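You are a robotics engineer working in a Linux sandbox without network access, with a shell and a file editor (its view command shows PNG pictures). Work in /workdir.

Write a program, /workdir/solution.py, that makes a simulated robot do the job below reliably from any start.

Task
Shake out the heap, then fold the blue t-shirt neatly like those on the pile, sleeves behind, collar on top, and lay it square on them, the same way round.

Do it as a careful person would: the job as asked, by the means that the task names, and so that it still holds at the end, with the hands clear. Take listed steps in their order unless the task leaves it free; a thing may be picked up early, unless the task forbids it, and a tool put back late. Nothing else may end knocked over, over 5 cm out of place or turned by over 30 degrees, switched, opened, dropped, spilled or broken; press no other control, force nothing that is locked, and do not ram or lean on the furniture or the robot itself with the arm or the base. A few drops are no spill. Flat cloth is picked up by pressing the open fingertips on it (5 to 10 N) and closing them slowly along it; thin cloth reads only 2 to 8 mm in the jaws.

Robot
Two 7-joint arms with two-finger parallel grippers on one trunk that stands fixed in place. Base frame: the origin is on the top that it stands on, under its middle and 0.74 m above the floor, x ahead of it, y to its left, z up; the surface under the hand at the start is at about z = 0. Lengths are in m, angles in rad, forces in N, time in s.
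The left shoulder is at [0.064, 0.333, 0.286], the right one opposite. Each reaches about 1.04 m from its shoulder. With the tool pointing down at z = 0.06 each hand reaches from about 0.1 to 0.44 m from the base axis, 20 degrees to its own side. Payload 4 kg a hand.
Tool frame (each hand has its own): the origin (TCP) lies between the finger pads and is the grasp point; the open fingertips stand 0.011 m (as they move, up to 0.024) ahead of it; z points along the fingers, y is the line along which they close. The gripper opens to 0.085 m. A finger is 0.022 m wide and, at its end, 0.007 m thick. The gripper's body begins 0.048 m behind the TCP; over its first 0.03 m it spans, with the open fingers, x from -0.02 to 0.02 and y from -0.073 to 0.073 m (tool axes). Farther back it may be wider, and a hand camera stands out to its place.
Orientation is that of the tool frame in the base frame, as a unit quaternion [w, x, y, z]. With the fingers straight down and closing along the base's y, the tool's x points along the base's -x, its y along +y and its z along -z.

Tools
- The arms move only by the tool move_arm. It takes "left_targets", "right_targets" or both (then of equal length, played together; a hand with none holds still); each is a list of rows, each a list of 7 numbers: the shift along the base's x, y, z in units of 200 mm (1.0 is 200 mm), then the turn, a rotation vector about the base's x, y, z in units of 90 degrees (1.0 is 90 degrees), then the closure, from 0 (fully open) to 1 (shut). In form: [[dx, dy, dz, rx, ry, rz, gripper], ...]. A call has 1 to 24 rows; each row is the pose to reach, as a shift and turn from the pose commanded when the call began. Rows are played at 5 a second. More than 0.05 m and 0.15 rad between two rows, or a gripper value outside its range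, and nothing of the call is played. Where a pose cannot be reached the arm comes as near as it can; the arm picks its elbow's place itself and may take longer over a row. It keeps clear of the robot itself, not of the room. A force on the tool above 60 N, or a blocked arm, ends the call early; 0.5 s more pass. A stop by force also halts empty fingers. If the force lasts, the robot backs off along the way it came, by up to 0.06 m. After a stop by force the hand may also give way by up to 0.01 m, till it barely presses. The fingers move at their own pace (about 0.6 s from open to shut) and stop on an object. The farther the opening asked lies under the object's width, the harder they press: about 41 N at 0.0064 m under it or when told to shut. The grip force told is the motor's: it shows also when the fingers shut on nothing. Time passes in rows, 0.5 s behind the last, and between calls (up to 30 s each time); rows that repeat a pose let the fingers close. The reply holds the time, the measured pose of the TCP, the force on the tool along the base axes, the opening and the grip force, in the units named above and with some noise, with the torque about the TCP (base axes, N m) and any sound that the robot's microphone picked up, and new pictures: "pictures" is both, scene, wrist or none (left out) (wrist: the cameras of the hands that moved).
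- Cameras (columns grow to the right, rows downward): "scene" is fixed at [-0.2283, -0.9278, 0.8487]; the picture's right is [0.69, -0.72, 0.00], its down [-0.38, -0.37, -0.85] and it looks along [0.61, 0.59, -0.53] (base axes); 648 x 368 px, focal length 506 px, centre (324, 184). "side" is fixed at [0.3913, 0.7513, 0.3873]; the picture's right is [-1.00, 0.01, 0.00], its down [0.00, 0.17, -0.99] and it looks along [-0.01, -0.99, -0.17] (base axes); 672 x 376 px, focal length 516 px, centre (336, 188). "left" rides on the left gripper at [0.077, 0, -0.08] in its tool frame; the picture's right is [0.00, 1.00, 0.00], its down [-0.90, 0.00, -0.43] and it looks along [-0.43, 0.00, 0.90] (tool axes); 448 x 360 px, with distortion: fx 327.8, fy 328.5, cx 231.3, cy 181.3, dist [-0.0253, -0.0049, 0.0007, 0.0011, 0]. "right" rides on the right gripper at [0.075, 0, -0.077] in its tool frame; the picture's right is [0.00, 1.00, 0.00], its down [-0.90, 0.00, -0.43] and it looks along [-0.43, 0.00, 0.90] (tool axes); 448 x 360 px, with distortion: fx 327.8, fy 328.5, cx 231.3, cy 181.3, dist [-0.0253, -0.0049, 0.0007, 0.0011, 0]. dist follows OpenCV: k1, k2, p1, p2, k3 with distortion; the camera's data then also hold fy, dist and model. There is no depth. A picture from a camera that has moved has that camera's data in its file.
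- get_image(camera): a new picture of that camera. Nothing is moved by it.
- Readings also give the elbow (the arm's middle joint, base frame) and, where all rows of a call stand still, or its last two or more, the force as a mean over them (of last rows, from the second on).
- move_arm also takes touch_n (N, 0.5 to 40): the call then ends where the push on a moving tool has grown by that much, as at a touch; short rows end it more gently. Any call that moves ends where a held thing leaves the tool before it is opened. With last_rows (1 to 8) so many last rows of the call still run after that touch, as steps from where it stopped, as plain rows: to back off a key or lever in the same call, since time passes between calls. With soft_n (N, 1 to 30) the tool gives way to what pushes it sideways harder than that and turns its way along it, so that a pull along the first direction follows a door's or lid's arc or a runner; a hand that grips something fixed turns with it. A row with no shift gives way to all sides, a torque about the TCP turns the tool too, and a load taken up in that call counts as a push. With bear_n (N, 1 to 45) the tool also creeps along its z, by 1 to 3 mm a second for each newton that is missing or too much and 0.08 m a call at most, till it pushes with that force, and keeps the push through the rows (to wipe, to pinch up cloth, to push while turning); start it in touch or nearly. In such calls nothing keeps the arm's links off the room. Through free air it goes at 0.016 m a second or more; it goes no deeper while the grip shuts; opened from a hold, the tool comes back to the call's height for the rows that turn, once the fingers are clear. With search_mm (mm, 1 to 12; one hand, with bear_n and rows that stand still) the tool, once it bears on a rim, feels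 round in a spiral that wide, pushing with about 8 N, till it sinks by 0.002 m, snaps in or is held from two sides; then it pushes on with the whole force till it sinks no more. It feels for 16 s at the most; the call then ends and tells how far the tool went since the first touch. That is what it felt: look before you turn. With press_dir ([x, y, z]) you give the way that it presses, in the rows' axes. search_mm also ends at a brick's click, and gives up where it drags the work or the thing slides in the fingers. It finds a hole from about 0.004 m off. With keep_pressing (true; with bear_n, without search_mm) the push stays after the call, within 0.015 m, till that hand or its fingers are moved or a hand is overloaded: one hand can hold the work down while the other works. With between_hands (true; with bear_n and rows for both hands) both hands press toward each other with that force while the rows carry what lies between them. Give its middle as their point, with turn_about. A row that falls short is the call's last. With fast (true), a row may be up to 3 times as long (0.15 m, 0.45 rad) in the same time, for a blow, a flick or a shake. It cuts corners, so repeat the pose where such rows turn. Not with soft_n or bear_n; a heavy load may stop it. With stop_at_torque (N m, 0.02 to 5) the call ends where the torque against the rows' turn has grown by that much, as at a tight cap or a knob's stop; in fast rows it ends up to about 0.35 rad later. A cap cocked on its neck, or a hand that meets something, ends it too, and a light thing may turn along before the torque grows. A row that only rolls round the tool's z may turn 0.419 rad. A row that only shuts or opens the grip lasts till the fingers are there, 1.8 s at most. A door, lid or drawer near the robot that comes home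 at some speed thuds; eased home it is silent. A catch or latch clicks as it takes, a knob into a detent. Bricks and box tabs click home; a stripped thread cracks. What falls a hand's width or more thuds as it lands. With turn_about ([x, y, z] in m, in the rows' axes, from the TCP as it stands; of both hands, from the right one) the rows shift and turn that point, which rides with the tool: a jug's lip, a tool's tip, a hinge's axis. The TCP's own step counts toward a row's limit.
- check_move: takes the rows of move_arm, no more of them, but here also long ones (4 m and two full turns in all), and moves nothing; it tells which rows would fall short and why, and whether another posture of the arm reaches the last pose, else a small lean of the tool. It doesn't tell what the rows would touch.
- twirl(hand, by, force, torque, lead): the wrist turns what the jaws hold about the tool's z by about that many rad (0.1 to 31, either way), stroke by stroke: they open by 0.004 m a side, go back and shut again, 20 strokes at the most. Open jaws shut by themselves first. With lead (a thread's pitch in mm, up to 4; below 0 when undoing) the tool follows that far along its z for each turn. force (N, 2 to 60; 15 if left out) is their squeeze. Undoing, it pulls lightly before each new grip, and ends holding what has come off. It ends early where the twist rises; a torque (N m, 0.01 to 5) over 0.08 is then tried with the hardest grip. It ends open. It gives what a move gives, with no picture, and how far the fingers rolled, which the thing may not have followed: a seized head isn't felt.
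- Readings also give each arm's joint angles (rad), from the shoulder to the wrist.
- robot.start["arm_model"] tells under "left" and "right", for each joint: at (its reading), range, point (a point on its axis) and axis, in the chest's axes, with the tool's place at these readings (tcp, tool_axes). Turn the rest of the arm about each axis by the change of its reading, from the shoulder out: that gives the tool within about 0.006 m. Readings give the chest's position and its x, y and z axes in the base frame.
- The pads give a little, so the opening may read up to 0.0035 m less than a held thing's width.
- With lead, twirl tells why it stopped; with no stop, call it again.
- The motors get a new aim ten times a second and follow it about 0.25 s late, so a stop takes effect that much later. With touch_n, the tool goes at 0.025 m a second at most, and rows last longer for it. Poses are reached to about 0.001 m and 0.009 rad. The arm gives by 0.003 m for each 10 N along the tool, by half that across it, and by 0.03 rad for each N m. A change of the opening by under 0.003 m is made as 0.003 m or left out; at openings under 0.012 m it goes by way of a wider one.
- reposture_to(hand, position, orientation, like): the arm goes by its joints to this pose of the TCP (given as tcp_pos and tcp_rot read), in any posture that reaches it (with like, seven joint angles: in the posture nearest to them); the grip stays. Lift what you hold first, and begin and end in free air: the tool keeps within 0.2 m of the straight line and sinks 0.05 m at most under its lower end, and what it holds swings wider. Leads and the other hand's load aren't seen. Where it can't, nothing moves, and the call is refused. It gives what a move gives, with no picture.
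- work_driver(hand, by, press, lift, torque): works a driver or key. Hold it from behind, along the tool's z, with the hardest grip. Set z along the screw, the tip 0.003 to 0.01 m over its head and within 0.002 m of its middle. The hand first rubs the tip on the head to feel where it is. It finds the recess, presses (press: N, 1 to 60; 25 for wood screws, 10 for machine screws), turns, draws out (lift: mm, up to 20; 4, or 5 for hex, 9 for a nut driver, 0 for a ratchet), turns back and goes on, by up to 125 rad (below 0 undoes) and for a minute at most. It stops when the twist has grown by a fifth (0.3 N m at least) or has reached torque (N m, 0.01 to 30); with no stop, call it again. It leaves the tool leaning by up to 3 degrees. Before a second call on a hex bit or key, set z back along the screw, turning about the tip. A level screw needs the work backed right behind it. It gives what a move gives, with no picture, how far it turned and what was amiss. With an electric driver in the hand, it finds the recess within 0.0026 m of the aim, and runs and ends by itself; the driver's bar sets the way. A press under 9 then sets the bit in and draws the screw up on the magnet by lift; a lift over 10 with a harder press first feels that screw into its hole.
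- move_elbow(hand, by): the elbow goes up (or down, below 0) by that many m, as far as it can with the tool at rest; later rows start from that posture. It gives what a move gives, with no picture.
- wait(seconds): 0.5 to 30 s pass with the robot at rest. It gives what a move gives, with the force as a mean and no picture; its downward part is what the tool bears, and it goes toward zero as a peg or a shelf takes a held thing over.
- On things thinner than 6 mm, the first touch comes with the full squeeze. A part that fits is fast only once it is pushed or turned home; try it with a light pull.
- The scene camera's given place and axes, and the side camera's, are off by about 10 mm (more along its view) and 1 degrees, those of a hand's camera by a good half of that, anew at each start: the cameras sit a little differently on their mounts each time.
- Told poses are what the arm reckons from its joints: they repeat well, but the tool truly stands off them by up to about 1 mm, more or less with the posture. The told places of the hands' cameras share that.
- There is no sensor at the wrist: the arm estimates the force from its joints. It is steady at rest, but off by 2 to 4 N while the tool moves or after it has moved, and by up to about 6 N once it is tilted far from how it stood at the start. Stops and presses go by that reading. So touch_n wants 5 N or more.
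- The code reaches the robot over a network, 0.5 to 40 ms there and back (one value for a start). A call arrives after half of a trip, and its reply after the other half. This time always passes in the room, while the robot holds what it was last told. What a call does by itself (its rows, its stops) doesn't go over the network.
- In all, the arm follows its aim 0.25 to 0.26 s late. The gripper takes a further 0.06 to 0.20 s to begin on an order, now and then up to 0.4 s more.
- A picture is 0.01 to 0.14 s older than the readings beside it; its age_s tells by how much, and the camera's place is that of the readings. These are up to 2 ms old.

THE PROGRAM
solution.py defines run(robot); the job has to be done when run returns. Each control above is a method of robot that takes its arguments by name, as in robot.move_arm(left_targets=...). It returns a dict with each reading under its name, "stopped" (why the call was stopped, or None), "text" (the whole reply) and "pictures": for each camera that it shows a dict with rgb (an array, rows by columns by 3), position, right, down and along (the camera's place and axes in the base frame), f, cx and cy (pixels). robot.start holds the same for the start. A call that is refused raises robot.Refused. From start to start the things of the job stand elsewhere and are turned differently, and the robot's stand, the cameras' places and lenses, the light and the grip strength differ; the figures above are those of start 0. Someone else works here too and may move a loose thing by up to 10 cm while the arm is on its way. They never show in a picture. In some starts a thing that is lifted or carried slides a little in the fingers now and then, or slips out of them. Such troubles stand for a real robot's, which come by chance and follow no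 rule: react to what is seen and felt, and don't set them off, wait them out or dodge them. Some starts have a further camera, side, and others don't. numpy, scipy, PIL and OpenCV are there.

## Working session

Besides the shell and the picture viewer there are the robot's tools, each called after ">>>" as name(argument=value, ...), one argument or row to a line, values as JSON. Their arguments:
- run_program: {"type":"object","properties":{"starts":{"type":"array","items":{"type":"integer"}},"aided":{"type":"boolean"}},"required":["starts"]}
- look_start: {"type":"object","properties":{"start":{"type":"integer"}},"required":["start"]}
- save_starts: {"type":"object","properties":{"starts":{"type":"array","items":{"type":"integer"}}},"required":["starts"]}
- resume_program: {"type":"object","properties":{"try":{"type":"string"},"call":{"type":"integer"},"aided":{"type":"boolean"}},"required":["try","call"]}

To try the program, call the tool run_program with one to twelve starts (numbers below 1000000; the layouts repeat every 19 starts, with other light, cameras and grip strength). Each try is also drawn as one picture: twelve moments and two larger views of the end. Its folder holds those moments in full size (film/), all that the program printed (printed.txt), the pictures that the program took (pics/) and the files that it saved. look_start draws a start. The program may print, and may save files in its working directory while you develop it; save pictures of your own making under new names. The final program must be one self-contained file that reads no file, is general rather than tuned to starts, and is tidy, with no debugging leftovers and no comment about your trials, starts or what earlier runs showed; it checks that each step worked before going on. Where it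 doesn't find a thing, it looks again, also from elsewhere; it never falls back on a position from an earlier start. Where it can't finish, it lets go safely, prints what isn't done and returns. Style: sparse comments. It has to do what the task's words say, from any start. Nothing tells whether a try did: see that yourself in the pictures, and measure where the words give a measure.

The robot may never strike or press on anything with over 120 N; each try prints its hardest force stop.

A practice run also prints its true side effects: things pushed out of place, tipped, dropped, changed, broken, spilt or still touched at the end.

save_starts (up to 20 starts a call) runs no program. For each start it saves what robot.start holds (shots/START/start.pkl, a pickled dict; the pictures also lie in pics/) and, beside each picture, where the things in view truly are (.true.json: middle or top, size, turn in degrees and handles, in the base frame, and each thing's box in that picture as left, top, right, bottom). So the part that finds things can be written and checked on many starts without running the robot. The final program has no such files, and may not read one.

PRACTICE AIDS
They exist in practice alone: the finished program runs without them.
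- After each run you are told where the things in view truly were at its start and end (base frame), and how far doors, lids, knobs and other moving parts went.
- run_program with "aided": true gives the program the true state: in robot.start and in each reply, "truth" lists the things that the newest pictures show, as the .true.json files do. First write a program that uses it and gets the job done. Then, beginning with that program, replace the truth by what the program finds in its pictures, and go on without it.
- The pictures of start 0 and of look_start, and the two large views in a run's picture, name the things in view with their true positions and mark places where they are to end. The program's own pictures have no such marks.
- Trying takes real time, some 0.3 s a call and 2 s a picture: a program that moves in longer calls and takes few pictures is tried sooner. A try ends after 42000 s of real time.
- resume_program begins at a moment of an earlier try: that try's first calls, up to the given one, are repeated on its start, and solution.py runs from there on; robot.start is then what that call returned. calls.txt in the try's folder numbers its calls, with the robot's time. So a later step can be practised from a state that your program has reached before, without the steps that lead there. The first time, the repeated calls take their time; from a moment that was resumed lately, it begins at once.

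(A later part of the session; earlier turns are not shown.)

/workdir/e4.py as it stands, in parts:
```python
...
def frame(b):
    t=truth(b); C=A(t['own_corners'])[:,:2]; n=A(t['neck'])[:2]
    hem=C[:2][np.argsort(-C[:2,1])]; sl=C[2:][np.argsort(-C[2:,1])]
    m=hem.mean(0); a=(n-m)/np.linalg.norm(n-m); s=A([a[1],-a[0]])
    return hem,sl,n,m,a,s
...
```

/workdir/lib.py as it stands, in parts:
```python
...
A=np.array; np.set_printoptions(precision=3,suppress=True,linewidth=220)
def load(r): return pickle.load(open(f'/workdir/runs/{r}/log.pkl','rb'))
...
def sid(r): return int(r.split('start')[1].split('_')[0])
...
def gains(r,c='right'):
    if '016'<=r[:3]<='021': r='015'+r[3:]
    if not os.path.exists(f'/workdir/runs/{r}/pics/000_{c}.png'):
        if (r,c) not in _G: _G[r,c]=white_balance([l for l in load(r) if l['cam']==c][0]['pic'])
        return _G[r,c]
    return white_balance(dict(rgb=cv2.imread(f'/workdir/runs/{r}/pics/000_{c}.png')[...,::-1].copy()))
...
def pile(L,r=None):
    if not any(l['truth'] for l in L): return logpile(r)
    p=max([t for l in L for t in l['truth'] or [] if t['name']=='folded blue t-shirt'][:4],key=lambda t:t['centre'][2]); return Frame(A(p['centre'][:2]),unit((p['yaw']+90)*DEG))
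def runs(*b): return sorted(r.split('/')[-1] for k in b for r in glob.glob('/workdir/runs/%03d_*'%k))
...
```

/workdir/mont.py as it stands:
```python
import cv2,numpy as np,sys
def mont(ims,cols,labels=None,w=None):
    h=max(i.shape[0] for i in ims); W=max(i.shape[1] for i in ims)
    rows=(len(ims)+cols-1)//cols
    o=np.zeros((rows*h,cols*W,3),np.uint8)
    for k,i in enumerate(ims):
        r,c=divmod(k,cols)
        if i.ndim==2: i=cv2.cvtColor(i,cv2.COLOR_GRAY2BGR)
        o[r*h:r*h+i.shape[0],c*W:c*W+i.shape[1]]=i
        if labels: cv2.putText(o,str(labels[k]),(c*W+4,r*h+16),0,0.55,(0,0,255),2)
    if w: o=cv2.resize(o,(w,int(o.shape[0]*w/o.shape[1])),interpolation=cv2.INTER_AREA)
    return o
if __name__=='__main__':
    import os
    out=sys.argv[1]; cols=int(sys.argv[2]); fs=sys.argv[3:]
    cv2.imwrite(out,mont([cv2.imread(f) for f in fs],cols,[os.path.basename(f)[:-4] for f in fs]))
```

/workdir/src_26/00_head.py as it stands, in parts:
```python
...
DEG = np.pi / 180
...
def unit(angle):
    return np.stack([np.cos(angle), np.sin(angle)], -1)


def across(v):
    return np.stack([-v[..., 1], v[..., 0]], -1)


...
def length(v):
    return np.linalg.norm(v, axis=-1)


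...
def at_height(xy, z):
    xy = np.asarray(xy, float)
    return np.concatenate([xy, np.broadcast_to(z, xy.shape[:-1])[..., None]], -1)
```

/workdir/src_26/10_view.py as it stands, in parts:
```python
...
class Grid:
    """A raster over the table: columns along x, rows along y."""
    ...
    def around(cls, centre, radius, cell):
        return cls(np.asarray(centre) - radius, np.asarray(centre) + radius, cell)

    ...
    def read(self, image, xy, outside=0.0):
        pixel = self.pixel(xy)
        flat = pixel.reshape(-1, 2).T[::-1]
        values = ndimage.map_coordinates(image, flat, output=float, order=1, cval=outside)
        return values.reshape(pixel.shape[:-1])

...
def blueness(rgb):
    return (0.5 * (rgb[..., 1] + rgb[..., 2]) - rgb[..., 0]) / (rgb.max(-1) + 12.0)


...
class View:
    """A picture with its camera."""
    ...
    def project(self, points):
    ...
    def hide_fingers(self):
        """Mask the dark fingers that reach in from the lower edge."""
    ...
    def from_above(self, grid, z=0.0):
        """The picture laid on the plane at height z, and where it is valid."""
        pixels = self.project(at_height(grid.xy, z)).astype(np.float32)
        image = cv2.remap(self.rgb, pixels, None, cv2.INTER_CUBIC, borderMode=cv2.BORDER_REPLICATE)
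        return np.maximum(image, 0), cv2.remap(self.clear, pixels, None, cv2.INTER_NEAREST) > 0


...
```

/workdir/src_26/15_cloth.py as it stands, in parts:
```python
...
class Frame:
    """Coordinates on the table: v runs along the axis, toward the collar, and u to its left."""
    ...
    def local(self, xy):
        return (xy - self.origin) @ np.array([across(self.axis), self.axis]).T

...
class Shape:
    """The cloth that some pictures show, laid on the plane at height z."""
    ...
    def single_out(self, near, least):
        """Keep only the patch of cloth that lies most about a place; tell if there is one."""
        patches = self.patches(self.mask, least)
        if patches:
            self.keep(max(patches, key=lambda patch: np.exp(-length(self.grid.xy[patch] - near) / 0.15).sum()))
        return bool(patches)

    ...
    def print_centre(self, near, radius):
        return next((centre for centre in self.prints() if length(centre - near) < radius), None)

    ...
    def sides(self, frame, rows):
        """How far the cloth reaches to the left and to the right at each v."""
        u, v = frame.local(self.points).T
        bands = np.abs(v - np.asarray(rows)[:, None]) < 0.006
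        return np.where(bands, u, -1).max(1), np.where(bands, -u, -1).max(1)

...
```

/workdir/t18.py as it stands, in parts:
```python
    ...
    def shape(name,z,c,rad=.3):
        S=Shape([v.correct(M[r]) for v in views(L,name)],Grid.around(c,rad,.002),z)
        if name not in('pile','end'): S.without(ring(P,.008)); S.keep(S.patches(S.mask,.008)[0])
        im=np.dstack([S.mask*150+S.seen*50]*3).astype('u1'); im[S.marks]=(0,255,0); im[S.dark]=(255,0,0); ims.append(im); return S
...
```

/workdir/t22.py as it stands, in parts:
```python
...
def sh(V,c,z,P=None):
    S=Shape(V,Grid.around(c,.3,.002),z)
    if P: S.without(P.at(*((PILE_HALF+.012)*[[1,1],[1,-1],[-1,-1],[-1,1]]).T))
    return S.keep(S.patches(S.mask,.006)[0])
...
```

```bash
cd /workdir && cmp solution.py final_27.py && cat lib.py | head -60; cat t22.py | head -30; ls runs/027_start713/pics | tail -8; cat runs/027_start713/pics/$(ls runs/027_start713/pics | tail -2 | head -1); ls runs/027_start713/film; cat runs/027*/printed.txt; sed -n 1,142p src/10_view.py | grep -n "class View" -A45
```

```text
import os,sys,pickle,glob,re,time
exec(''.join(open(f).read() for f in sorted(glob.glob('/workdir/src/[0-5]*.py'))))
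from mont import mont
A=np.array; np.set_printoptions(precision=3,suppress=True,linewidth=220)
def load(r): return pickle.load(open(f'/workdir/runs/{r}/log.pkl','rb'))
def calls(r): return pickle.load(open(f'/workdir/runs/{r}/calls.pkl','rb'))
def sid(r): return int(r.split('start')[1].split('_')[0])
def start(r): return pickle.load(open(f'/workdir/shots/{sid(r)%19}/start.pkl','rb'))
def mount(r):
    if r[:3] in('014','015') and os.path.exists('/workdir/mounts2.pkl'): return pickle.load(open('/workdir/mounts2.pkl','rb')).get(r,np.zeros(6))
    if '016'<=r[:3]<='021': return mount('015'+r[3:])
    if r.startswith('012'): return pickle.load(open('/workdir/mounts.pkl','rb'))[r]
    m=[l for l in open(f'/workdir/runs/{r}/log.txt') if l.startswith(('SEEN','PILE'))]
    return np.append(A(list(map(float,re.findall(r'\[([^\[\]]*)\]',m[-1])[-1].split()))) if m else np.zeros(6),0)[:6]
_G={}
def gains(r,c='right'):
    if '016'<=r[:3]<='021': r='015'+r[3:]
    if not os.path.exists(f'/workdir/runs/{r}/pics/000_{c}.png'):
        if (r,c) not in _G: _G[r,c]=white_balance([l for l in load(r) if l['cam']==c][0]['pic'])
        return _G[r,c]
    return white_balance(dict(rgb=cv2.imread(f'/workdir/runs/{r}/pics/000_{c}.png')[...,::-1].copy()))
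def views(r,name,L=None): return [View(l['pic'],gains(r)).correct(mount(r)).hide_fingers() for l in L or load(r) if l['name']==name and l['cam']=='right']
def shirt(L,name): return [t for l in L if l['name']==name for t in l['truth'] or [] if t['name']=='blue t-shirt'][0]
def logpile(r):
    m=[re.match(r'PILE cpu \S+ \[(.*?)\] (\S+)',l) for l in open(f'/workdir/runs/{r}/log.txt') if l.startswith('PILE')][-1]
    return Frame(A(list(map(float,m[1].split()))),unit(float(m[2])*DEG))
def pile(L,r=None):
    if not any(l['truth'] for l in L): return logpile(r)
    p=max([t for l in L for t in l['truth'] or [] if t['name']=='folded blue t-shirt'][:4],key=lambda t:t['centre'][2]); return Frame(A(p['centre'][:2]),unit((p['yaw']+90)*DEG))
def runs(*b): return sorted(r.split('/')[-1] for k in b for r in glob.glob('/workdir/runs/%03d_*'%k))
WALLS=pickle.load(open('/workdir/walls.pkl','rb'))
from lib import *
np.set_printoptions(precision=0)
def sh(V,c,z,P=None):
    S=Shape(V,Grid.around(c,.3,.002),z)
    if P: S.without(P.at(*((PILE_HALF+.012)*[[1,1],[1,-1],[-1,-1],[-1,1]]).T))
    return S.keep(S.patches(S.mask,.006)[0])
def frames(r):
    return [Frame(A(list(map(float,m[1].split()))),unit(float(m[2])*DEG)) for l in open(f'runs/{r}/log.txt') for m in [re.match(r'FRAME \[(.*)\] (\S+)',l)] if m]
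if __name__=='__main__':
  for r in sys.argv[1:]:
    L=load(r); P=pile(L,r); F=frames(r); rows=A([.02,.1,.186,.27,.33])
    if len(F)<3: continue
    print(r)
    for name,f in(('side0',F[1]),('side1',F[2])):
        S=sh(views(r,name,L),f.at(0,.19),.01,P); l,rr=S.sides(f,rows); print('  ',name,'L',l*1e3,'R',rr*1e3,'W',(l+rr)*1e3,'ends',S.ends(f,-.07,-.03)*1e3,S.ends(f,.03,.07)*1e3)
    V=views(r,'end',L)
    if V:
        S=sh(V,P.origin,.055); l,rr=S.sides(P,A([-.08,-.04,0,.04,.07])); print('   end   L',l*1e3,'R',rr*1e3,'W',(l+rr)*1e3,'ends',S.ends(P,-.02,.02)*1e3,S.ends(P,-.1,.1)*1e3,'print',P.local(S.print_centre(P.origin,.08))*1e3)
109_left.json
109_left.png
110_right.json
110_right.png
122_right.json
122_right.png
125_right.json
125_right.png
{"position": [0.3769, -0.2808, 0.4101], "right": [0.9662, -0.2578, -0.0015], "down": [-0.255, -0.9567, 0.1406], "along": [-0.0377, -0.1354, -0.9901], "f": 327.8, "cx": 231.3, "cy": 181.3, "fy": 328.5, "dist": [-0.0253, -0.0049, 0.0007, 0.0011, 0], "model": "radial", "age_s": 0.105}00_0s.png
01_16s.png
02_33s.png
03_45s.png
04_61s.png
05_73s.png
06_91s.png
07_104s.png
08_127s.png
09_143s.png
10_171s.png
11_182s.png
The shirt lies folded on the pile.
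The shirt lies folded on the pile.
The shirt lies folded on the pile.
The shirt lies folded on the pile.
The shirt lies folded on the pile.
The shirt lies folded on the pile.
The shirt lies folded on the pile.
The shirt lies folded on the pile.
The shirt lies folded on the pile.
The shirt lies folded on the pile.
The shirt lies folded on the pile.
The shirt lies folded on the pile.
54:class View:
55-    """A picture with its camera."""
56-
57-    def __init__(self, picture, gains=1.0):
58-        self.rgb = (np.asarray(picture['rgb']) * gains).astype(np.float32)
59-        self.told = (np.array(picture['position'], float),
60-                     np.array([picture[k] for k in ('right', 'down', 'along')], float))
61-        self.position, self.axes = self.told
62-        self.focal = np.array([picture['f'], picture.get('fy', picture['f'])])
63-        self.centre = np.array([picture['cx'], picture['cy']])
64-        self.dist = np.array(picture.get('dist', np.zeros(5)), float)
65-        self.clear = np.ones(self.rgb.shape[:2], np.uint8)
66-
67-    def correct(self, mount):
68-        """Apply a shift and turn of the camera on its mount."""
69-        position, axes = self.told
70-        self.position = position + mount[:3] @ axes
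71-        self.axes = Rotation.from_rotvec(mount[3:6]).as_matrix() @ axes
72-        return self
73-
74-    def project(self, points):
75-        local = (points - self.position) @ self.axes.T
76-        depth = np.maximum(local[..., 2], 1e-3)
77-        x, y = np.clip(local[..., 0] / depth, -1.5, 1.5), np.clip(local[..., 1] / depth, -1.5, 1.5)
78-        k1, k2, p1, p2, k3 = self.dist
79-        r2 = x * x + y * y
80-        scale = 1 + r2 * (k1 + r2 * (k2 + r2 * k3))
81-        bent = np.stack([x * scale + 2 * p1 * x * y + p2 * (r2 + 2 * x * x),
82-                         y * scale + p1 * (r2 + 2 * y * y) + 2 * p2 * x * y], -1)
83-        return np.where(local[..., 2:] > 0.01, bent * self.focal + self.centre, -1e3)
84-
85-    def rays(self, pixels):
86-        flat = ((np.asarray(pixels, float) - self.centre) / self.focal).reshape(-1, 1, 2)
87-        ideal = cv2.undistortPoints(flat, np.eye(3), self.dist).reshape(np.shape(pixels))
88-        return direction(at_height(ideal, 1.0) @ self.axes)
89-
90-    def hide_fingers(self):
91-        """Mask the dark fingers that reach in from the lower edge."""
92-        rgb = cv2.GaussianBlur(self.rgb, (0, 0), 1)
93-        level = np.percentile(rgb.max(-1), 75)
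94-        dark = (rgb.max(-1) < 0.5 * level) & (rgb[..., 2] - rgb[..., 0] < 0.25 * rgb[..., 2] + 3)
95-        height, width = dark.shape
96-        dark[:int(0.55 * height)] = False
97-        for half in (slice(0, width // 2), slice(width // 2, width)):
98-            labels, _ = ndimage.label(cv2.morphologyEx(dark[:, half].astype(np.uint8), cv2.MORPH_OPEN,
99-                                                       np.ones((5, 5))))
```

```bash
cd /workdir && cat > t100.py <<'EOF'
"""End state of tidy runs from their pics: the pile just before and after the lay, in the true pile frame."""
from lib import *
import json
from t22 import sh
np.set_printoptions(precision=0)
def true_pile(layout):
    T=[]
    for f in glob.glob(f'/workdir/runs/0[12]*_start*/log.pkl'):
        r=f.split('/')[-2]
        if sid(r)%19==layout:
            try: L=load(r)
            except Exception: continue
            T=[t for l in L for t in l['truth'] or [] if t['name']=='folded blue t-shirt' and t['centre'][2]>.02]
            if T: return T[0]['centre'][:2],T[0]['yaw']
PILES={10:([.375,-.299],-45),11:([.349,-.359],-36),12:([.546,-.478],-52),13:([.385,-.404],-58),14:([.354,-.375],-48),15:([.248,-.586],-121),16:([.426,-.424],-43),17:([.444,-.336],-45),18:([.15,-.515],-70),0:([.261,-.486],-77),7:([.507,-.487],-67),6:([-.14,-.376],-85)}
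PILES.update(pickle.load(open('piles.pkl','rb')) if os.path.exists('piles.pkl') else {})
def pics(r):
    out=[]
    for f in sorted(glob.glob(f'runs/{r}/pics/*_right.png')):
        p=json.load(open(f[:-3]+'json')); p['rgb']=cv2.imread(f)[...,::-1].copy(); out.append(View(p,gains(r)).hide_fingers())
    return out
ims=[];lab=[]
for r in sys.argv[1:]:
    k=sid(r)%19
    if k not in PILES: PILES[k]=true_pile(k); pickle.dump(PILES,open('piles.pkl','wb'))
    c,yaw=PILES[k]; P=Frame(A(c),unit((yaw+90)*DEG)); V=pics(r)
    S0=sh(V[-3:-2],P.origin,.03); q0=P.local(S0.points); lo0,hi0=np.percentile(q0,[.05,99.95],axis=0)*1e3
    S=sh(V[-2:],P.origin,.055); q=P.local(S.points); lo,hi=np.percentile(q,[.05,99.95],axis=0)*1e3
    l,rr=S.sides(P,A([-.08,-.04,0,.04,.07])); lg=S.print_centre(P.origin,.08); rect=cv2.minAreaRect(q.astype('f4'))
    print(r[9:],'L%2d'%k,'pile',hi0-lo0,'size',hi-lo,'edges',lo-lo0,hi-hi0,'W',(l+rr)*1e3,'fill %.2f'%(len(q)*4/np.prod(hi-lo)),'turn %.1f'%((rect[2]+45)%90-45),'print',None if lg is None else P.local(lg)*1e3)
    M=A([-across(P.axis),P.axis]); g=Grid((-.15,-.15),(.15,.15),.0008); g.xy=P.origin+g.xy@M
    im,ok=V[-2].from_above(g,.06); im=np.ascontiguousarray(np.clip(im,0,255).astype('u1')[::-1,:,::-1])
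    cv2.rectangle(im,(75,63),(300,312),(0,255,255),1); ims.append(im); lab.append(r[9:]+' L%d'%k)
cv2.imwrite('v/a.png',mont(ims,4,lab))
EOF
python3 t100.py $(ls runs | grep ^027)
```

```text
Traceback (most recent call last):
  File "/workdir/t100.py", line 27, in <module>
    S0=sh(V[-3:-2],P.origin,.03); q0=P.local(S0.points); lo0,hi0=np.percentile(q0,[.05,99.95],axis=0)*1e3
  File "/workdir/t22.py", line 6, in sh
    return S.keep(S.patches(S.mask,.006)[0])
                  ~~~~~~~~~~~~~~~~~~~~~~^^^
IndexError: list index out of range
```

View /workdir/v/a.png

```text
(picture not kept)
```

```bash
cd /workdir && python3 - <<'EOF'
s=open('t100.py').read()
s=s.replace("S0=sh(V[-3:-2],P.origin,.03);","B=[v for v in V[:-2] if length(v.project(at_height(P.origin,.03))-v.centre)<70][-1]; S0=Shape([B],Grid.around(P.origin,.3,.002),.03); S0.single_out(P.origin,.01);")
open('t100.py','w').write(s)
EOF
python3 t100.py $(ls runs | grep ^027)
```

```text
1222 L 6 pile [174. 193.] size [159. 197.] edges [10. -7.] [-5. -4.] W [143. 151. 159. 157. 151.] fill 0.91 turn -0.7 print [ -5. -14.]
713 L10 pile [175. 192.] size [175. 197.] edges [-1.  0.] [-1.  5.] W [151. 156. 163. 175. 165.] fill 0.88 turn 2.6 print [  1. -13.]
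714 L11 pile [176. 194.] size [174. 205.] edges [ 1. -8.] [-1.  3.] W [157. 158. 166. 175. 169.] fill 0.91 turn 0.6 print [  1. -13.]
715 L12 pile [174. 192.] size [169. 183.] edges [ 0. 17.] [-5.  8.] W [145. 152. 157. 168. 162.] fill 0.89 turn -0.1 print [ 8. -7.]
716 L13 pile [174. 192.] size [170. 201.] edges [12. -8.] [8. 0.] W [152. 155. 163. 170. 166.] fill 0.91 turn -0.0 print [  3. -12.]
717 L14 pile [170. 187.] size [162. 197.] edges [ 3. -4.] [-4.  5.] W [147. 147. 155. 153. 149.] fill 0.90 turn 1.4 print [-3. -8.]
718 L15 pile [171. 189.] size [168. 195.] edges [15. -0.] [12.  5.] W [145. 152. 162. 168. 166.] fill 0.87 turn 3.4 print [  6. -13.]
719 L16 pile [170. 187.] size [162. 192.] edges [ 1. -4.] [-7.  1.] W [140. 145. 154. 156. 154.] fill 0.90 turn 0.2 print [-8. -6.]
720 L17 pile [170. 188.] size [173. 189.] edges [-3. -6.] [-0. -5.] W [146. 154. 164. 173. 170.] fill 0.90 turn 0.0 print [ -0. -11.]
721 L18 pile [176. 194.] size [193. 200.] edges [  4. -14.] [21. -8.] W [166. 175. 186. 194. 182.] fill 0.88 turn 1.2 print [  4. -18.]
722 L 0 pile [175. 192.] size [171. 192.] edges [14. -7.] [10. -8.] W [148. 154. 165. 171. 160.] fill 0.90 turn -0.4 print [ -2. -19.]
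729 L 7 pile [170. 188.] size [161. 192.] edges [3. 1.] [-6.  4.] W [140. 144. 154. 161. 153.] fill 0.89 turn 2.7 print [-6. -7.]
```

View /workdir/v/a.png

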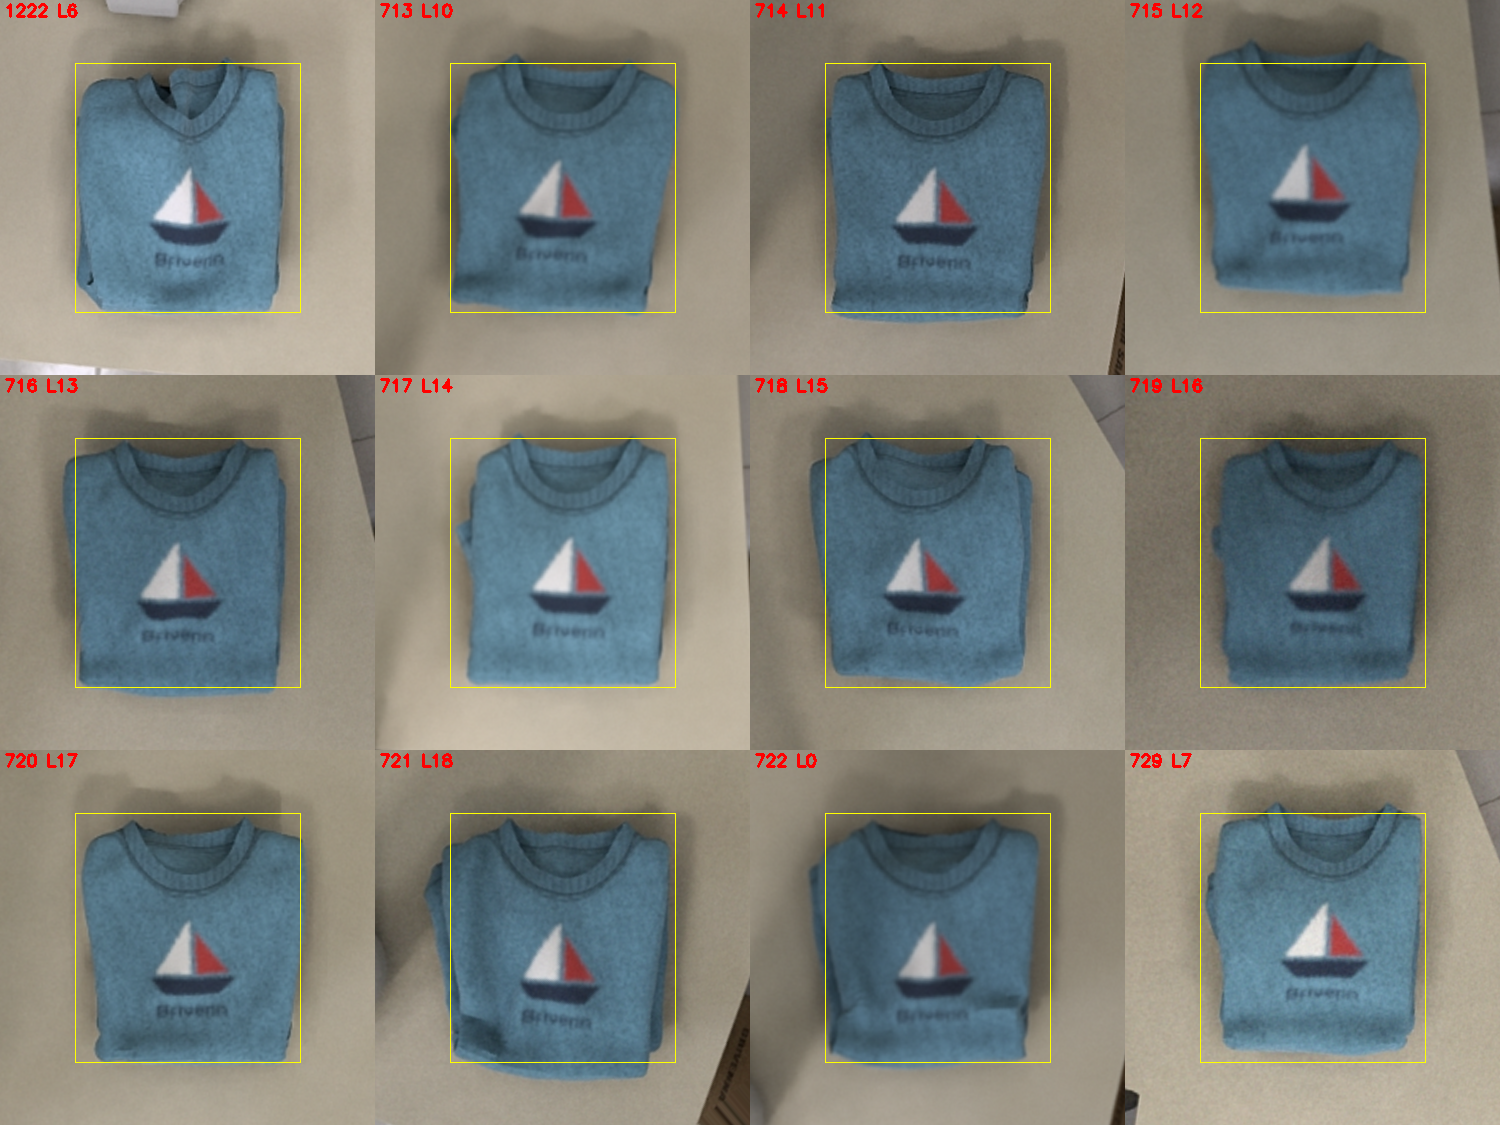

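View /workdir/runs/027_start721/film.png

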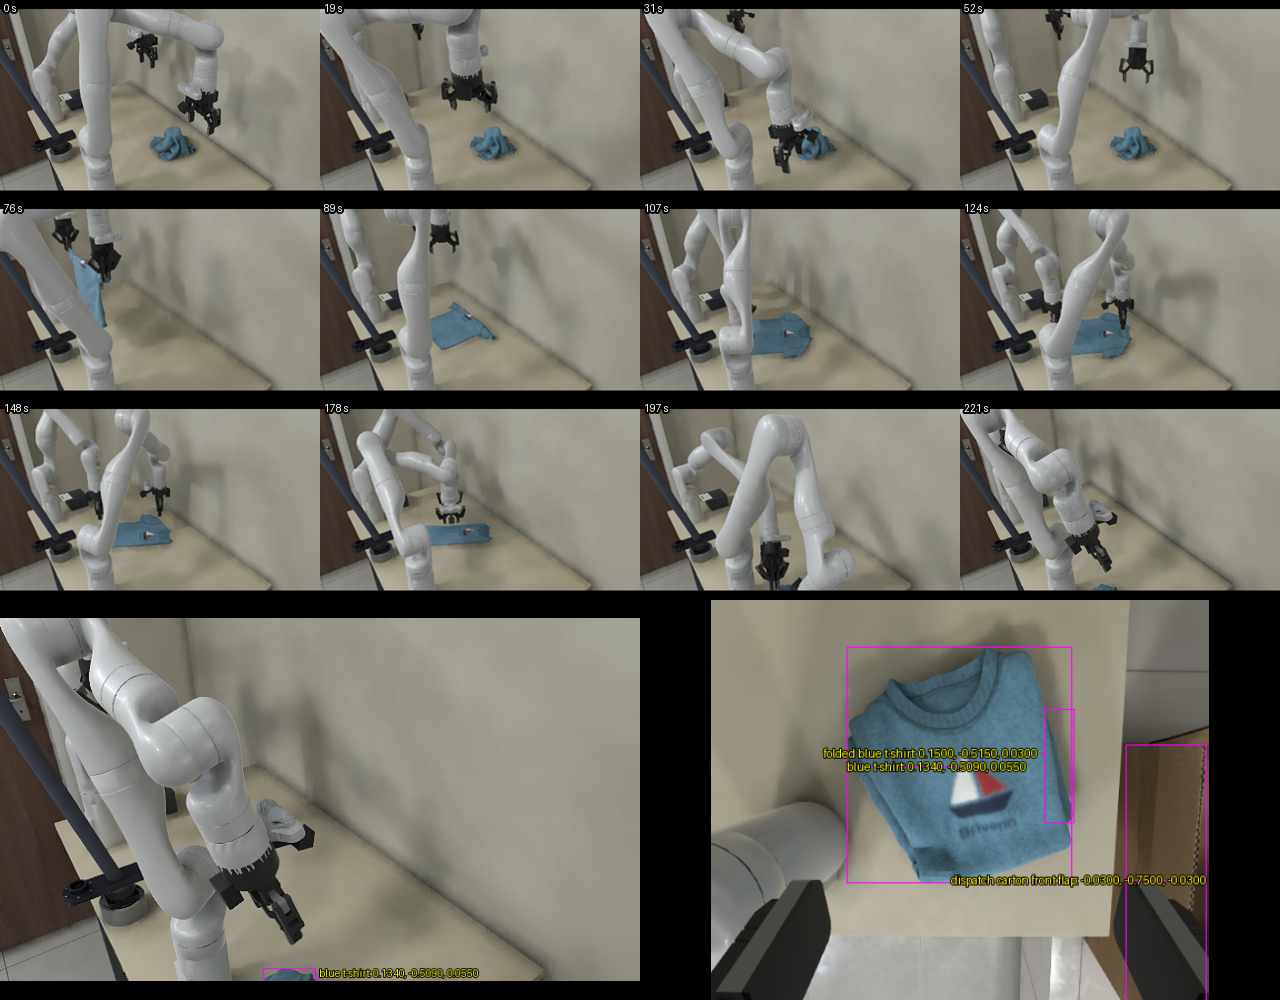

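```bash
cd /workdir && ls runs | awk -F'start' '{split($2,a,"_"); if (a[1]%19==18||a[1]%19==0||a[1]%19==3||a[1]%19==15) print $0, a[1]%19}' | grep -E "^02[2-7]|^01[5-9]|^02[01]"; grep -h PLACES runs/02[2-4]*/log.txt | cut -c1-120 | head -50
```

```text
015_start589 0
015_start592 3
015_start604 15
015_start607 18
018_start589 0
019_start589 0
021_start589 0
022_start608 0
022_start611 3
022_start623 15
022_start626 18
023_start630 3
023_start645 18
023_start664 18
023_start683 18
024_start703 0
024_start706 3
027_start718 15
027_start721 18
027_start722 0
PLACES cpu 5.2 [-15.  10.] [('12.6', '[ 0.183 -0.036] 30.0'), ('13.5', '[0.134 0.04 ] 15.0'), ('13.6', '[ 0.134 -0.01 ] 
PLACES cpu 0.8 [-15.  10.] [('17.8', '[ 0.356 -0.107] 120.0'), ('23.4', '[ 0.31  -0.156] 105.0'), ('33.5', '[ 0.26  -0.1
PLACES cpu 1.0 [-15.  10.] [('15.8', '[ 0.124 -0.196] 45.0'), ('17.7', '[ 0.386 -0.137] 120.0'), ('43.0', '[ 0.097 -0.03
PLACES cpu 3.6 [10. 10.] [('16.0', '[0.134 0.04 ] 15.0'), ('16.3', '[0.158 0.06 ] 0.0'), ('18.7', '[0.183 0.024] 30.0'),
PLACES cpu 3.8 [-15.  10.] [('16.0', '[ 0.154 -0.196] 45.0'), ('19.6', '[ 0.24  -0.276] 75.0'), ('20.2', '[ 0.34  -0.246
PLACES cpu 0.7 0.0 [('23.1', '[0.23  0.163] -90.0'), ('24.4', '[ 0.23  -0.162] 90.0')]
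PLACES cpu 4.0 [10. 20.] [('9.1', '[ 0.183 -0.024] -30.0'), ('9.3', '[ 0.134 -0.04 ] -15.0'), ('10.0', '[ 0.158 -0.09 ] 
PLACES cpu 1.0 [10. 10.] [('17.0', '[ 0.124 -0.196] 45.0'), ('18.8', '[ 0.386 -0.137] 120.0'), ('20.2', '[ 0.164 -0.197]
PLACES cpu 4.3 [10. 20.] [('11.0', '[ 0.386 -0.137] 120.0'), ('11.1', '[ 0.34  -0.246] 105.0'), ('12.3', '[ 0.35  -0.343
PLACES cpu 5.5 [10. 30.] [('9.0', '[ 0.134 -0.01 ] -15.0'), ('9.1', '[0.157 0.03 ] 0.0'), ('9.8', '[ 0.164 -0.05 ] 15.0'
PLACES cpu 5.3 [-40.  10.] [('18.4', '[0.183 0.036] -30.0'), ('19.7', '[ 0.158 -0.06 ] 0.0'), ('19.8', '[ 0.134 -0.01 ] 
PLACES cpu 0.7 0.0 [('23.0', '[0.23  0.162] -90.0'), ('24.2', '[ 0.23  -0.163] 90.0')]
PLACES cpu 0.9 [-15.  10.] [('17.9', '[ 0.356 -0.107] 120.0'), ('23.3', '[ 0.31  -0.156] 105.0'), ('24.6', '[ 0.164 -0.1
PLACES cpu 4.0 [10. 10.] [('16.0', '[0.134 0.04 ] 15.0'), ('16.2', '[0.158 0.06 ] 0.0'), ('17.8', '[0.183 0.024] 30.0'),
PLACES cpu 4.3 [-15.  10.] [('16.5', '[ 0.154 -0.256] 45.0'), ('20.1', '[ 0.34  -0.246] 105.0'), ('20.6', '[ 0.32  -0.31
PLACES cpu 2.9 [-15.  10.] [('15.4', '[0.213 0.066] -30.0'), ('17.5', '[ 0.157 -0.09 ] 0.0'), ('17.5', '[ 0.164 -0.01 ] 
PLACES cpu 1.1 [10. 10.] [('19.2', '[ 0.124 -0.196] 45.0'), ('21.4', '[ 0.386 -0.137] 120.0'), ('27.1', '[ 0.164 -0.167]
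PLACES cpu 3.1 [10. 20.] [('11.8', '[ 0.386 -0.137] 120.0'), ('12.3', '[ 0.34  -0.246] 105.0'), ('14.7', '[ 0.194 -0.227
PLACES cpu 6.0 [-40.  10.] [('15.5', '[0.183 0.036] -30.0'), ('16.2', '[ 0.157 -0.09 ] 0.0'), ('16.6', '[ 0.183 -0.036] 
PLACES cpu 0.9 0.0 [('23.1', '[0.23  0.162] -90.0'), ('24.2', '[ 0.23  -0.163] 90.0'), ('55.0', '[ 0.104 -0.287] 60.0')]
PLACES cpu 6.2 [-40.  10.] [('15.9', '[0.183 0.036] -30.0'), ('17.0', '[ 0.157 -0.09 ] 0.0'), ('17.3', '[ 0.183 -0.036] 
PLACES cpu 0.8 0.0 [('12.9', '[0.23  0.163] -90.0'), ('14.3', '[ 0.23  -0.162] 90.0'), ('52.6', '[0.064 0.044] 45.0'), (
PLACES cpu 6.2 [-40.  10.] [('16.8', '[0.183 0.036] -30.0'), ('17.0', '[ 0.158 -0.09 ] 0.0'), ('17.7', '[ 0.134 -0.04 ] 
PLACES cpu 0.8 0.0 [('23.2', '[0.23  0.162] -90.0'), ('24.6', '[ 0.23  -0.163] 90.0')]
PLACES cpu 8.8 [-15.  10.] [('13.2', '[ 0.183 -0.036] 30.0'), ('13.5', '[0.134 0.04 ] 15.0'), ('13.5', '[ 0.134 -0.01 ] 
PLACES cpu 1.7 [-15.  10.] [('20.2', '[ 0.356 -0.106] 120.0'), ('25.1', '[ 0.164 -0.166] 60.0'), ('25.4', '[ 0.31  -0.15
PLACES cpu 2.1 [-15.  10.] [('14.6', '[ 0.124 -0.196] 45.0'), ('17.3', '[ 0.386 -0.137] 120.0'), ('20.0', '[ 0.31  -0.18
PLACES cpu 6.0 [10. 10.] [('16.0', '[0.134 0.04 ] 15.0'), ('16.2', '[0.158 0.06 ] 0.0'), ('16.8', '[0.183 0.024] 30.0'),
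PLACES cpu 6.9 [-15.  10.] [('15.8', '[ 0.154 -0.196] 45.0'), ('19.5', '[ 0.24  -0.276] 75.0'), ('20.3', '[ 0.32  -0.282
PLACES cpu 1.6 [-15.  10.] [('19.7', '[ 0.386 -0.137] 120.0'), ('22.7', '[ 0.154 -0.166] 45.0'), ('24.3', '[ 0.31  -0.15
PLACES cpu 1.2 0.0 [('23.8', '[0.23  0.162] -90.0'), ('25.0', '[ 0.23  -0.162] 90.0')]
PLACES cpu 7.5 [10. 20.] [('10.1', '[ 0.134 -0.04 ] -15.0'), ('10.4', '[0.183 0.006] -30.0'), ('13.5', '[0.214 0.046] -4
PLACES cpu 4.0 [-15.  10.] [('17.1', '[0.183 0.036] -30.0'), ('18.4', '[ 0.134 -0.01 ] -15.0'), ('19.0', '[0.214 0.106] 
PLACES cpu 1.7 [10. 10.] [('17.0', '[ 0.124 -0.196] 45.0'), ('18.8', '[ 0.386 -0.137] 120.0'), ('21.2', '[ 0.164 -0.197]
PLACES cpu 1.0 0.0 [('23.6', '[0.23  0.162] -90.0'), ('24.8', '[ 0.23  -0.163] 90.0')]
PLACES cpu 1.2 0.0 [('23.8', '[0.23  0.163] -90.0'), ('24.8', '[ 0.23  -0.162] 90.0')]
```

```bash
cd /workdir && python3 t70.py 022_start626 023_start645 023_start664 023_start683 022_start623 022_start608 024_start703 022_start611 023_start630 024_start706; cp v/a.png v/b.png; python3 - <<'EOF'
import cv2,glob,sys
sys.path.insert(0,'/workdir')
from mont import mont
fs=sorted(glob.glob('/workdir/runs/027_start721/pics/*_right.png'))
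print(fs[-8:])
ims=[cv2.resize(cv2.imread(f),None,fx=1.6,fy=1.6,interpolation=cv2.INTER_CUBIC) for f in [fs[-5],fs[-4],fs[-2],fs[-1]]]
cv2.imwrite('/workdir/v/c.png',mont(ims,2,['strip','pile','end1','end2']))
EOF
```

```text
626 18  size [188. 203.] lo [ -80. -107.] hi [108.  95.] W [151. 161. 177. 188. 165.] fill 0.84 turn -6.3 print [0, -17] neck [2, 84] box [[-77, -101], [-74, 91], [112, 52], [70, -98]] 0.081
645 18  size [166. 194.] lo [ -81. -103.] hi [84. 91.] W [156. 151. 161. 166. 164.] fill 0.92 turn -0.1 print [3, -16] neck [1, 87] box [[-69, -96], [-83, 81], [87, 74], [83, -87]] 0.082
664 18  size [165. 202.] lo [ -77. -106.] hi [89. 96.] W [153. 155. 161. 166. 161.] fill 0.91 turn -0.5 print [6, -13] neck [2, 93] box [[-64, -98], [-79, 81], [82, 87], [80, -87]] 0.083
683 18  size [175. 201.] lo [ -78. -107.] hi [96. 94.] W [156. 162. 170. 175. 171.] fill 0.88 turn -5.2 print [5, -20] neck [7, 84] box [[-68, -96], [-66, 89], [97, 68], [84, -90]] 0.085
623 15  size [164. 194.] lo [ -82. -101.] hi [82. 93.] W [154. 153. 160. 160. 156.] fill 0.91 turn -3.8 print [-6, -13] neck [5, 85] box [[-69, 89], [87, 77], [68, -93], [-80, -90]] 0.084
608  0  size [176. 194.] lo [ -97. -101.] hi [79. 93.] W [151. 160. 166. 175. 175.] fill 0.89 turn -1.0 print [-3, -13] neck [-3, 83] box [[-66, -94], [-101, 75], [79, 84], [76, -91]] 0.08
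703  0  size [161. 196.] lo [ -78. -107.] hi [83. 88.] W [151. 152. 157. 161. 156.] fill 0.92 turn -2.5 print [-2, -19]
611  3  size [173. 200.] lo [ -93. -107.] hi [80. 93.] W [151. 157. 163. 171. 172.] fill 0.89 turn -0.5 print [-1, -16] neck [-2, 85] box [[-75, -89], [-93, 81], [80, 78], [76, -87]] 0.082
['/workdir/runs/027_start721/pics/088_right.png', '/workdir/runs/027_start721/pics/094_right.png', '/workdir/runs/027_start721/pics/103_right.png', '/workdir/runs/027_start721/pics/105_right.png', '/workdir/runs/027_start721/pics/110_right.png', '/workdir/runs/027_start721/pics/114_right.png', '/workdir/runs/027_start721/pics/133_right.png', '/workdir/runs/027_start721/pics/138_right.png']Traceback (most recent call last):
  File "/workdir/t70.py", line 6, in <module>
    L=load(r); txt=open(f'runs/{r}/log.txt').read()
  File "/workdir/lib.py", line 5, in load
    def load(r): return pickle.load(open(f'/workdir/runs/{r}/log.pkl','rb'))
                                    ~~~~^^^^^^^^^^^^^^^^^^^^^^^^^^^^^^^^^^^
FileNotFoundError: [Errno 2] No such file or directory: '/workdir/runs/023_start630/log.pkl'
```

```bash
cd /workdir && python3 t70.py 022_start626 023_start645 023_start664 023_start683 022_start623 022_start608 024_start703 022_start611 024_start706 >/dev/null; echo ok
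```

```text
ok
```

View /workdir/v/a.png

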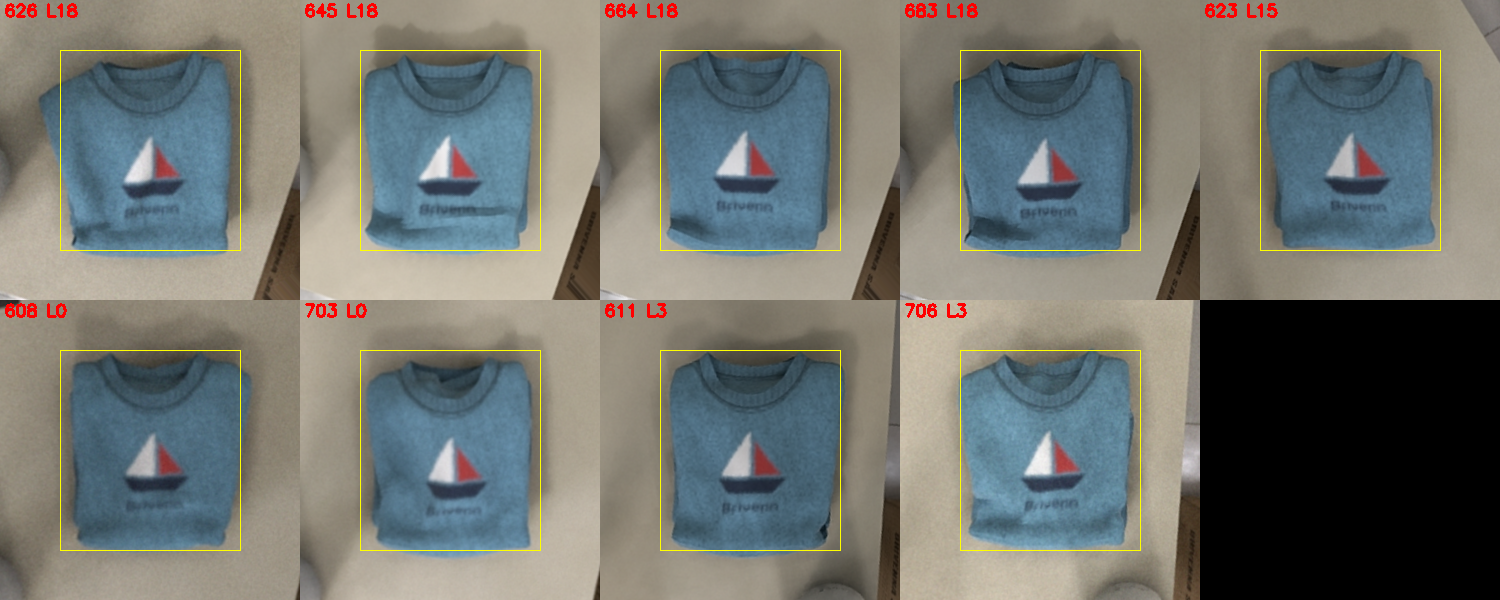

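View /workdir/v/c.png

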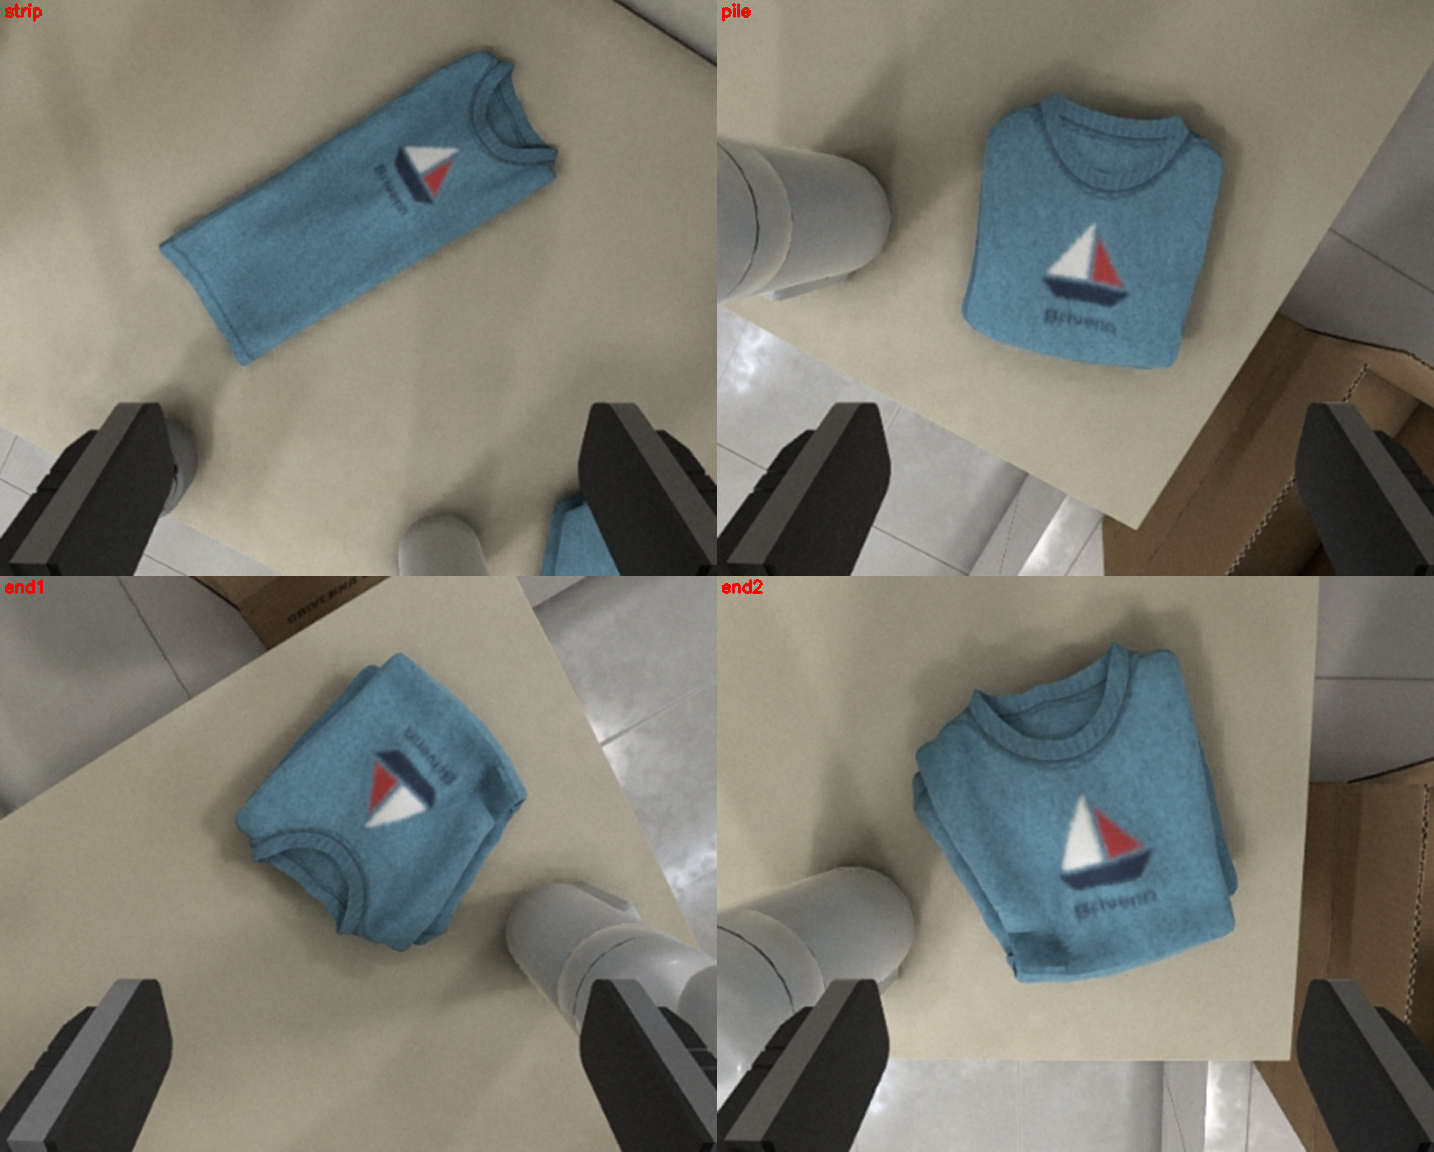

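```bash
cd /workdir && cat > t101.py <<'EOF'
from lib import *
ims=[];lab=[]
for r in runs(24,26):
    L=load(r); P=pile(L,r)
    for cam in ('side','scene'):
        S=[l for l in L if l['cam']==cam]
        if not S: continue
        v=View(S[-1]['pic']); c=v.project(at_height(P.origin,.05)); d=length(v.position-at_height(P.origin,.05)); h=.16*v.focal[0]/d
        if not(0<c[0]<v.rgb.shape[1] and 0<c[1]<v.rgb.shape[0]): continue
        M=A([[150/h,0,150-c[0]*150/h],[0,150/h,100-c[1]*150/h]])
        im=cv2.warpAffine(np.clip(v.rgb*1.2,0,255).astype('u1')[...,::-1].copy(),M,(300,200),flags=cv2.INTER_CUBIC)
        if (blueness(im[...,::-1].astype('f4'))>.15).mean()>.06: ims.append(im); lab.append(r[9:]+cam)
cv2.imwrite('v/a.png',mont(ims[:25],5,lab[:25]))
EOF
python3 t101.py
```

```text
Traceback (most recent call last):
  File "/workdir/t101.py", line 4, in <module>
    L=load(r); P=pile(L,r)
  File "/workdir/lib.py", line 5, in load
    def load(r): return pickle.load(open(f'/workdir/runs/{r}/log.pkl','rb'))
                                    ~~~~^^^^^^^^^^^^^^^^^^^^^^^^^^^^^^^^^^^
FileNotFoundError: [Errno 2] No such file or directory: '/workdir/runs/024_start728/log.pkl'
```

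```bash
cd /workdir && ls runs/024_start728 runs/023_start630; sed -i "s/^    L=load(r); P=pile(L,r)/    if not os.path.exists(f'runs\/{r}\/log.pkl'): continue\n    L=load(r); P=pile(L,r)/; s/runs(24,26)/runs(22,23,24,26)/" t101.py && python3 t101.py && df -h /workdir | tail -1
```

```text
runs/023_start630:
calls.pkl
calls.txt
film.png
log.txt
printed.txt
solution.py

runs/024_start728:
calls.pkl
calls.txt
film.png
log.txt
printed.txt
solution.py
/dev/vda        252G  6.6G   75G   9% /
```

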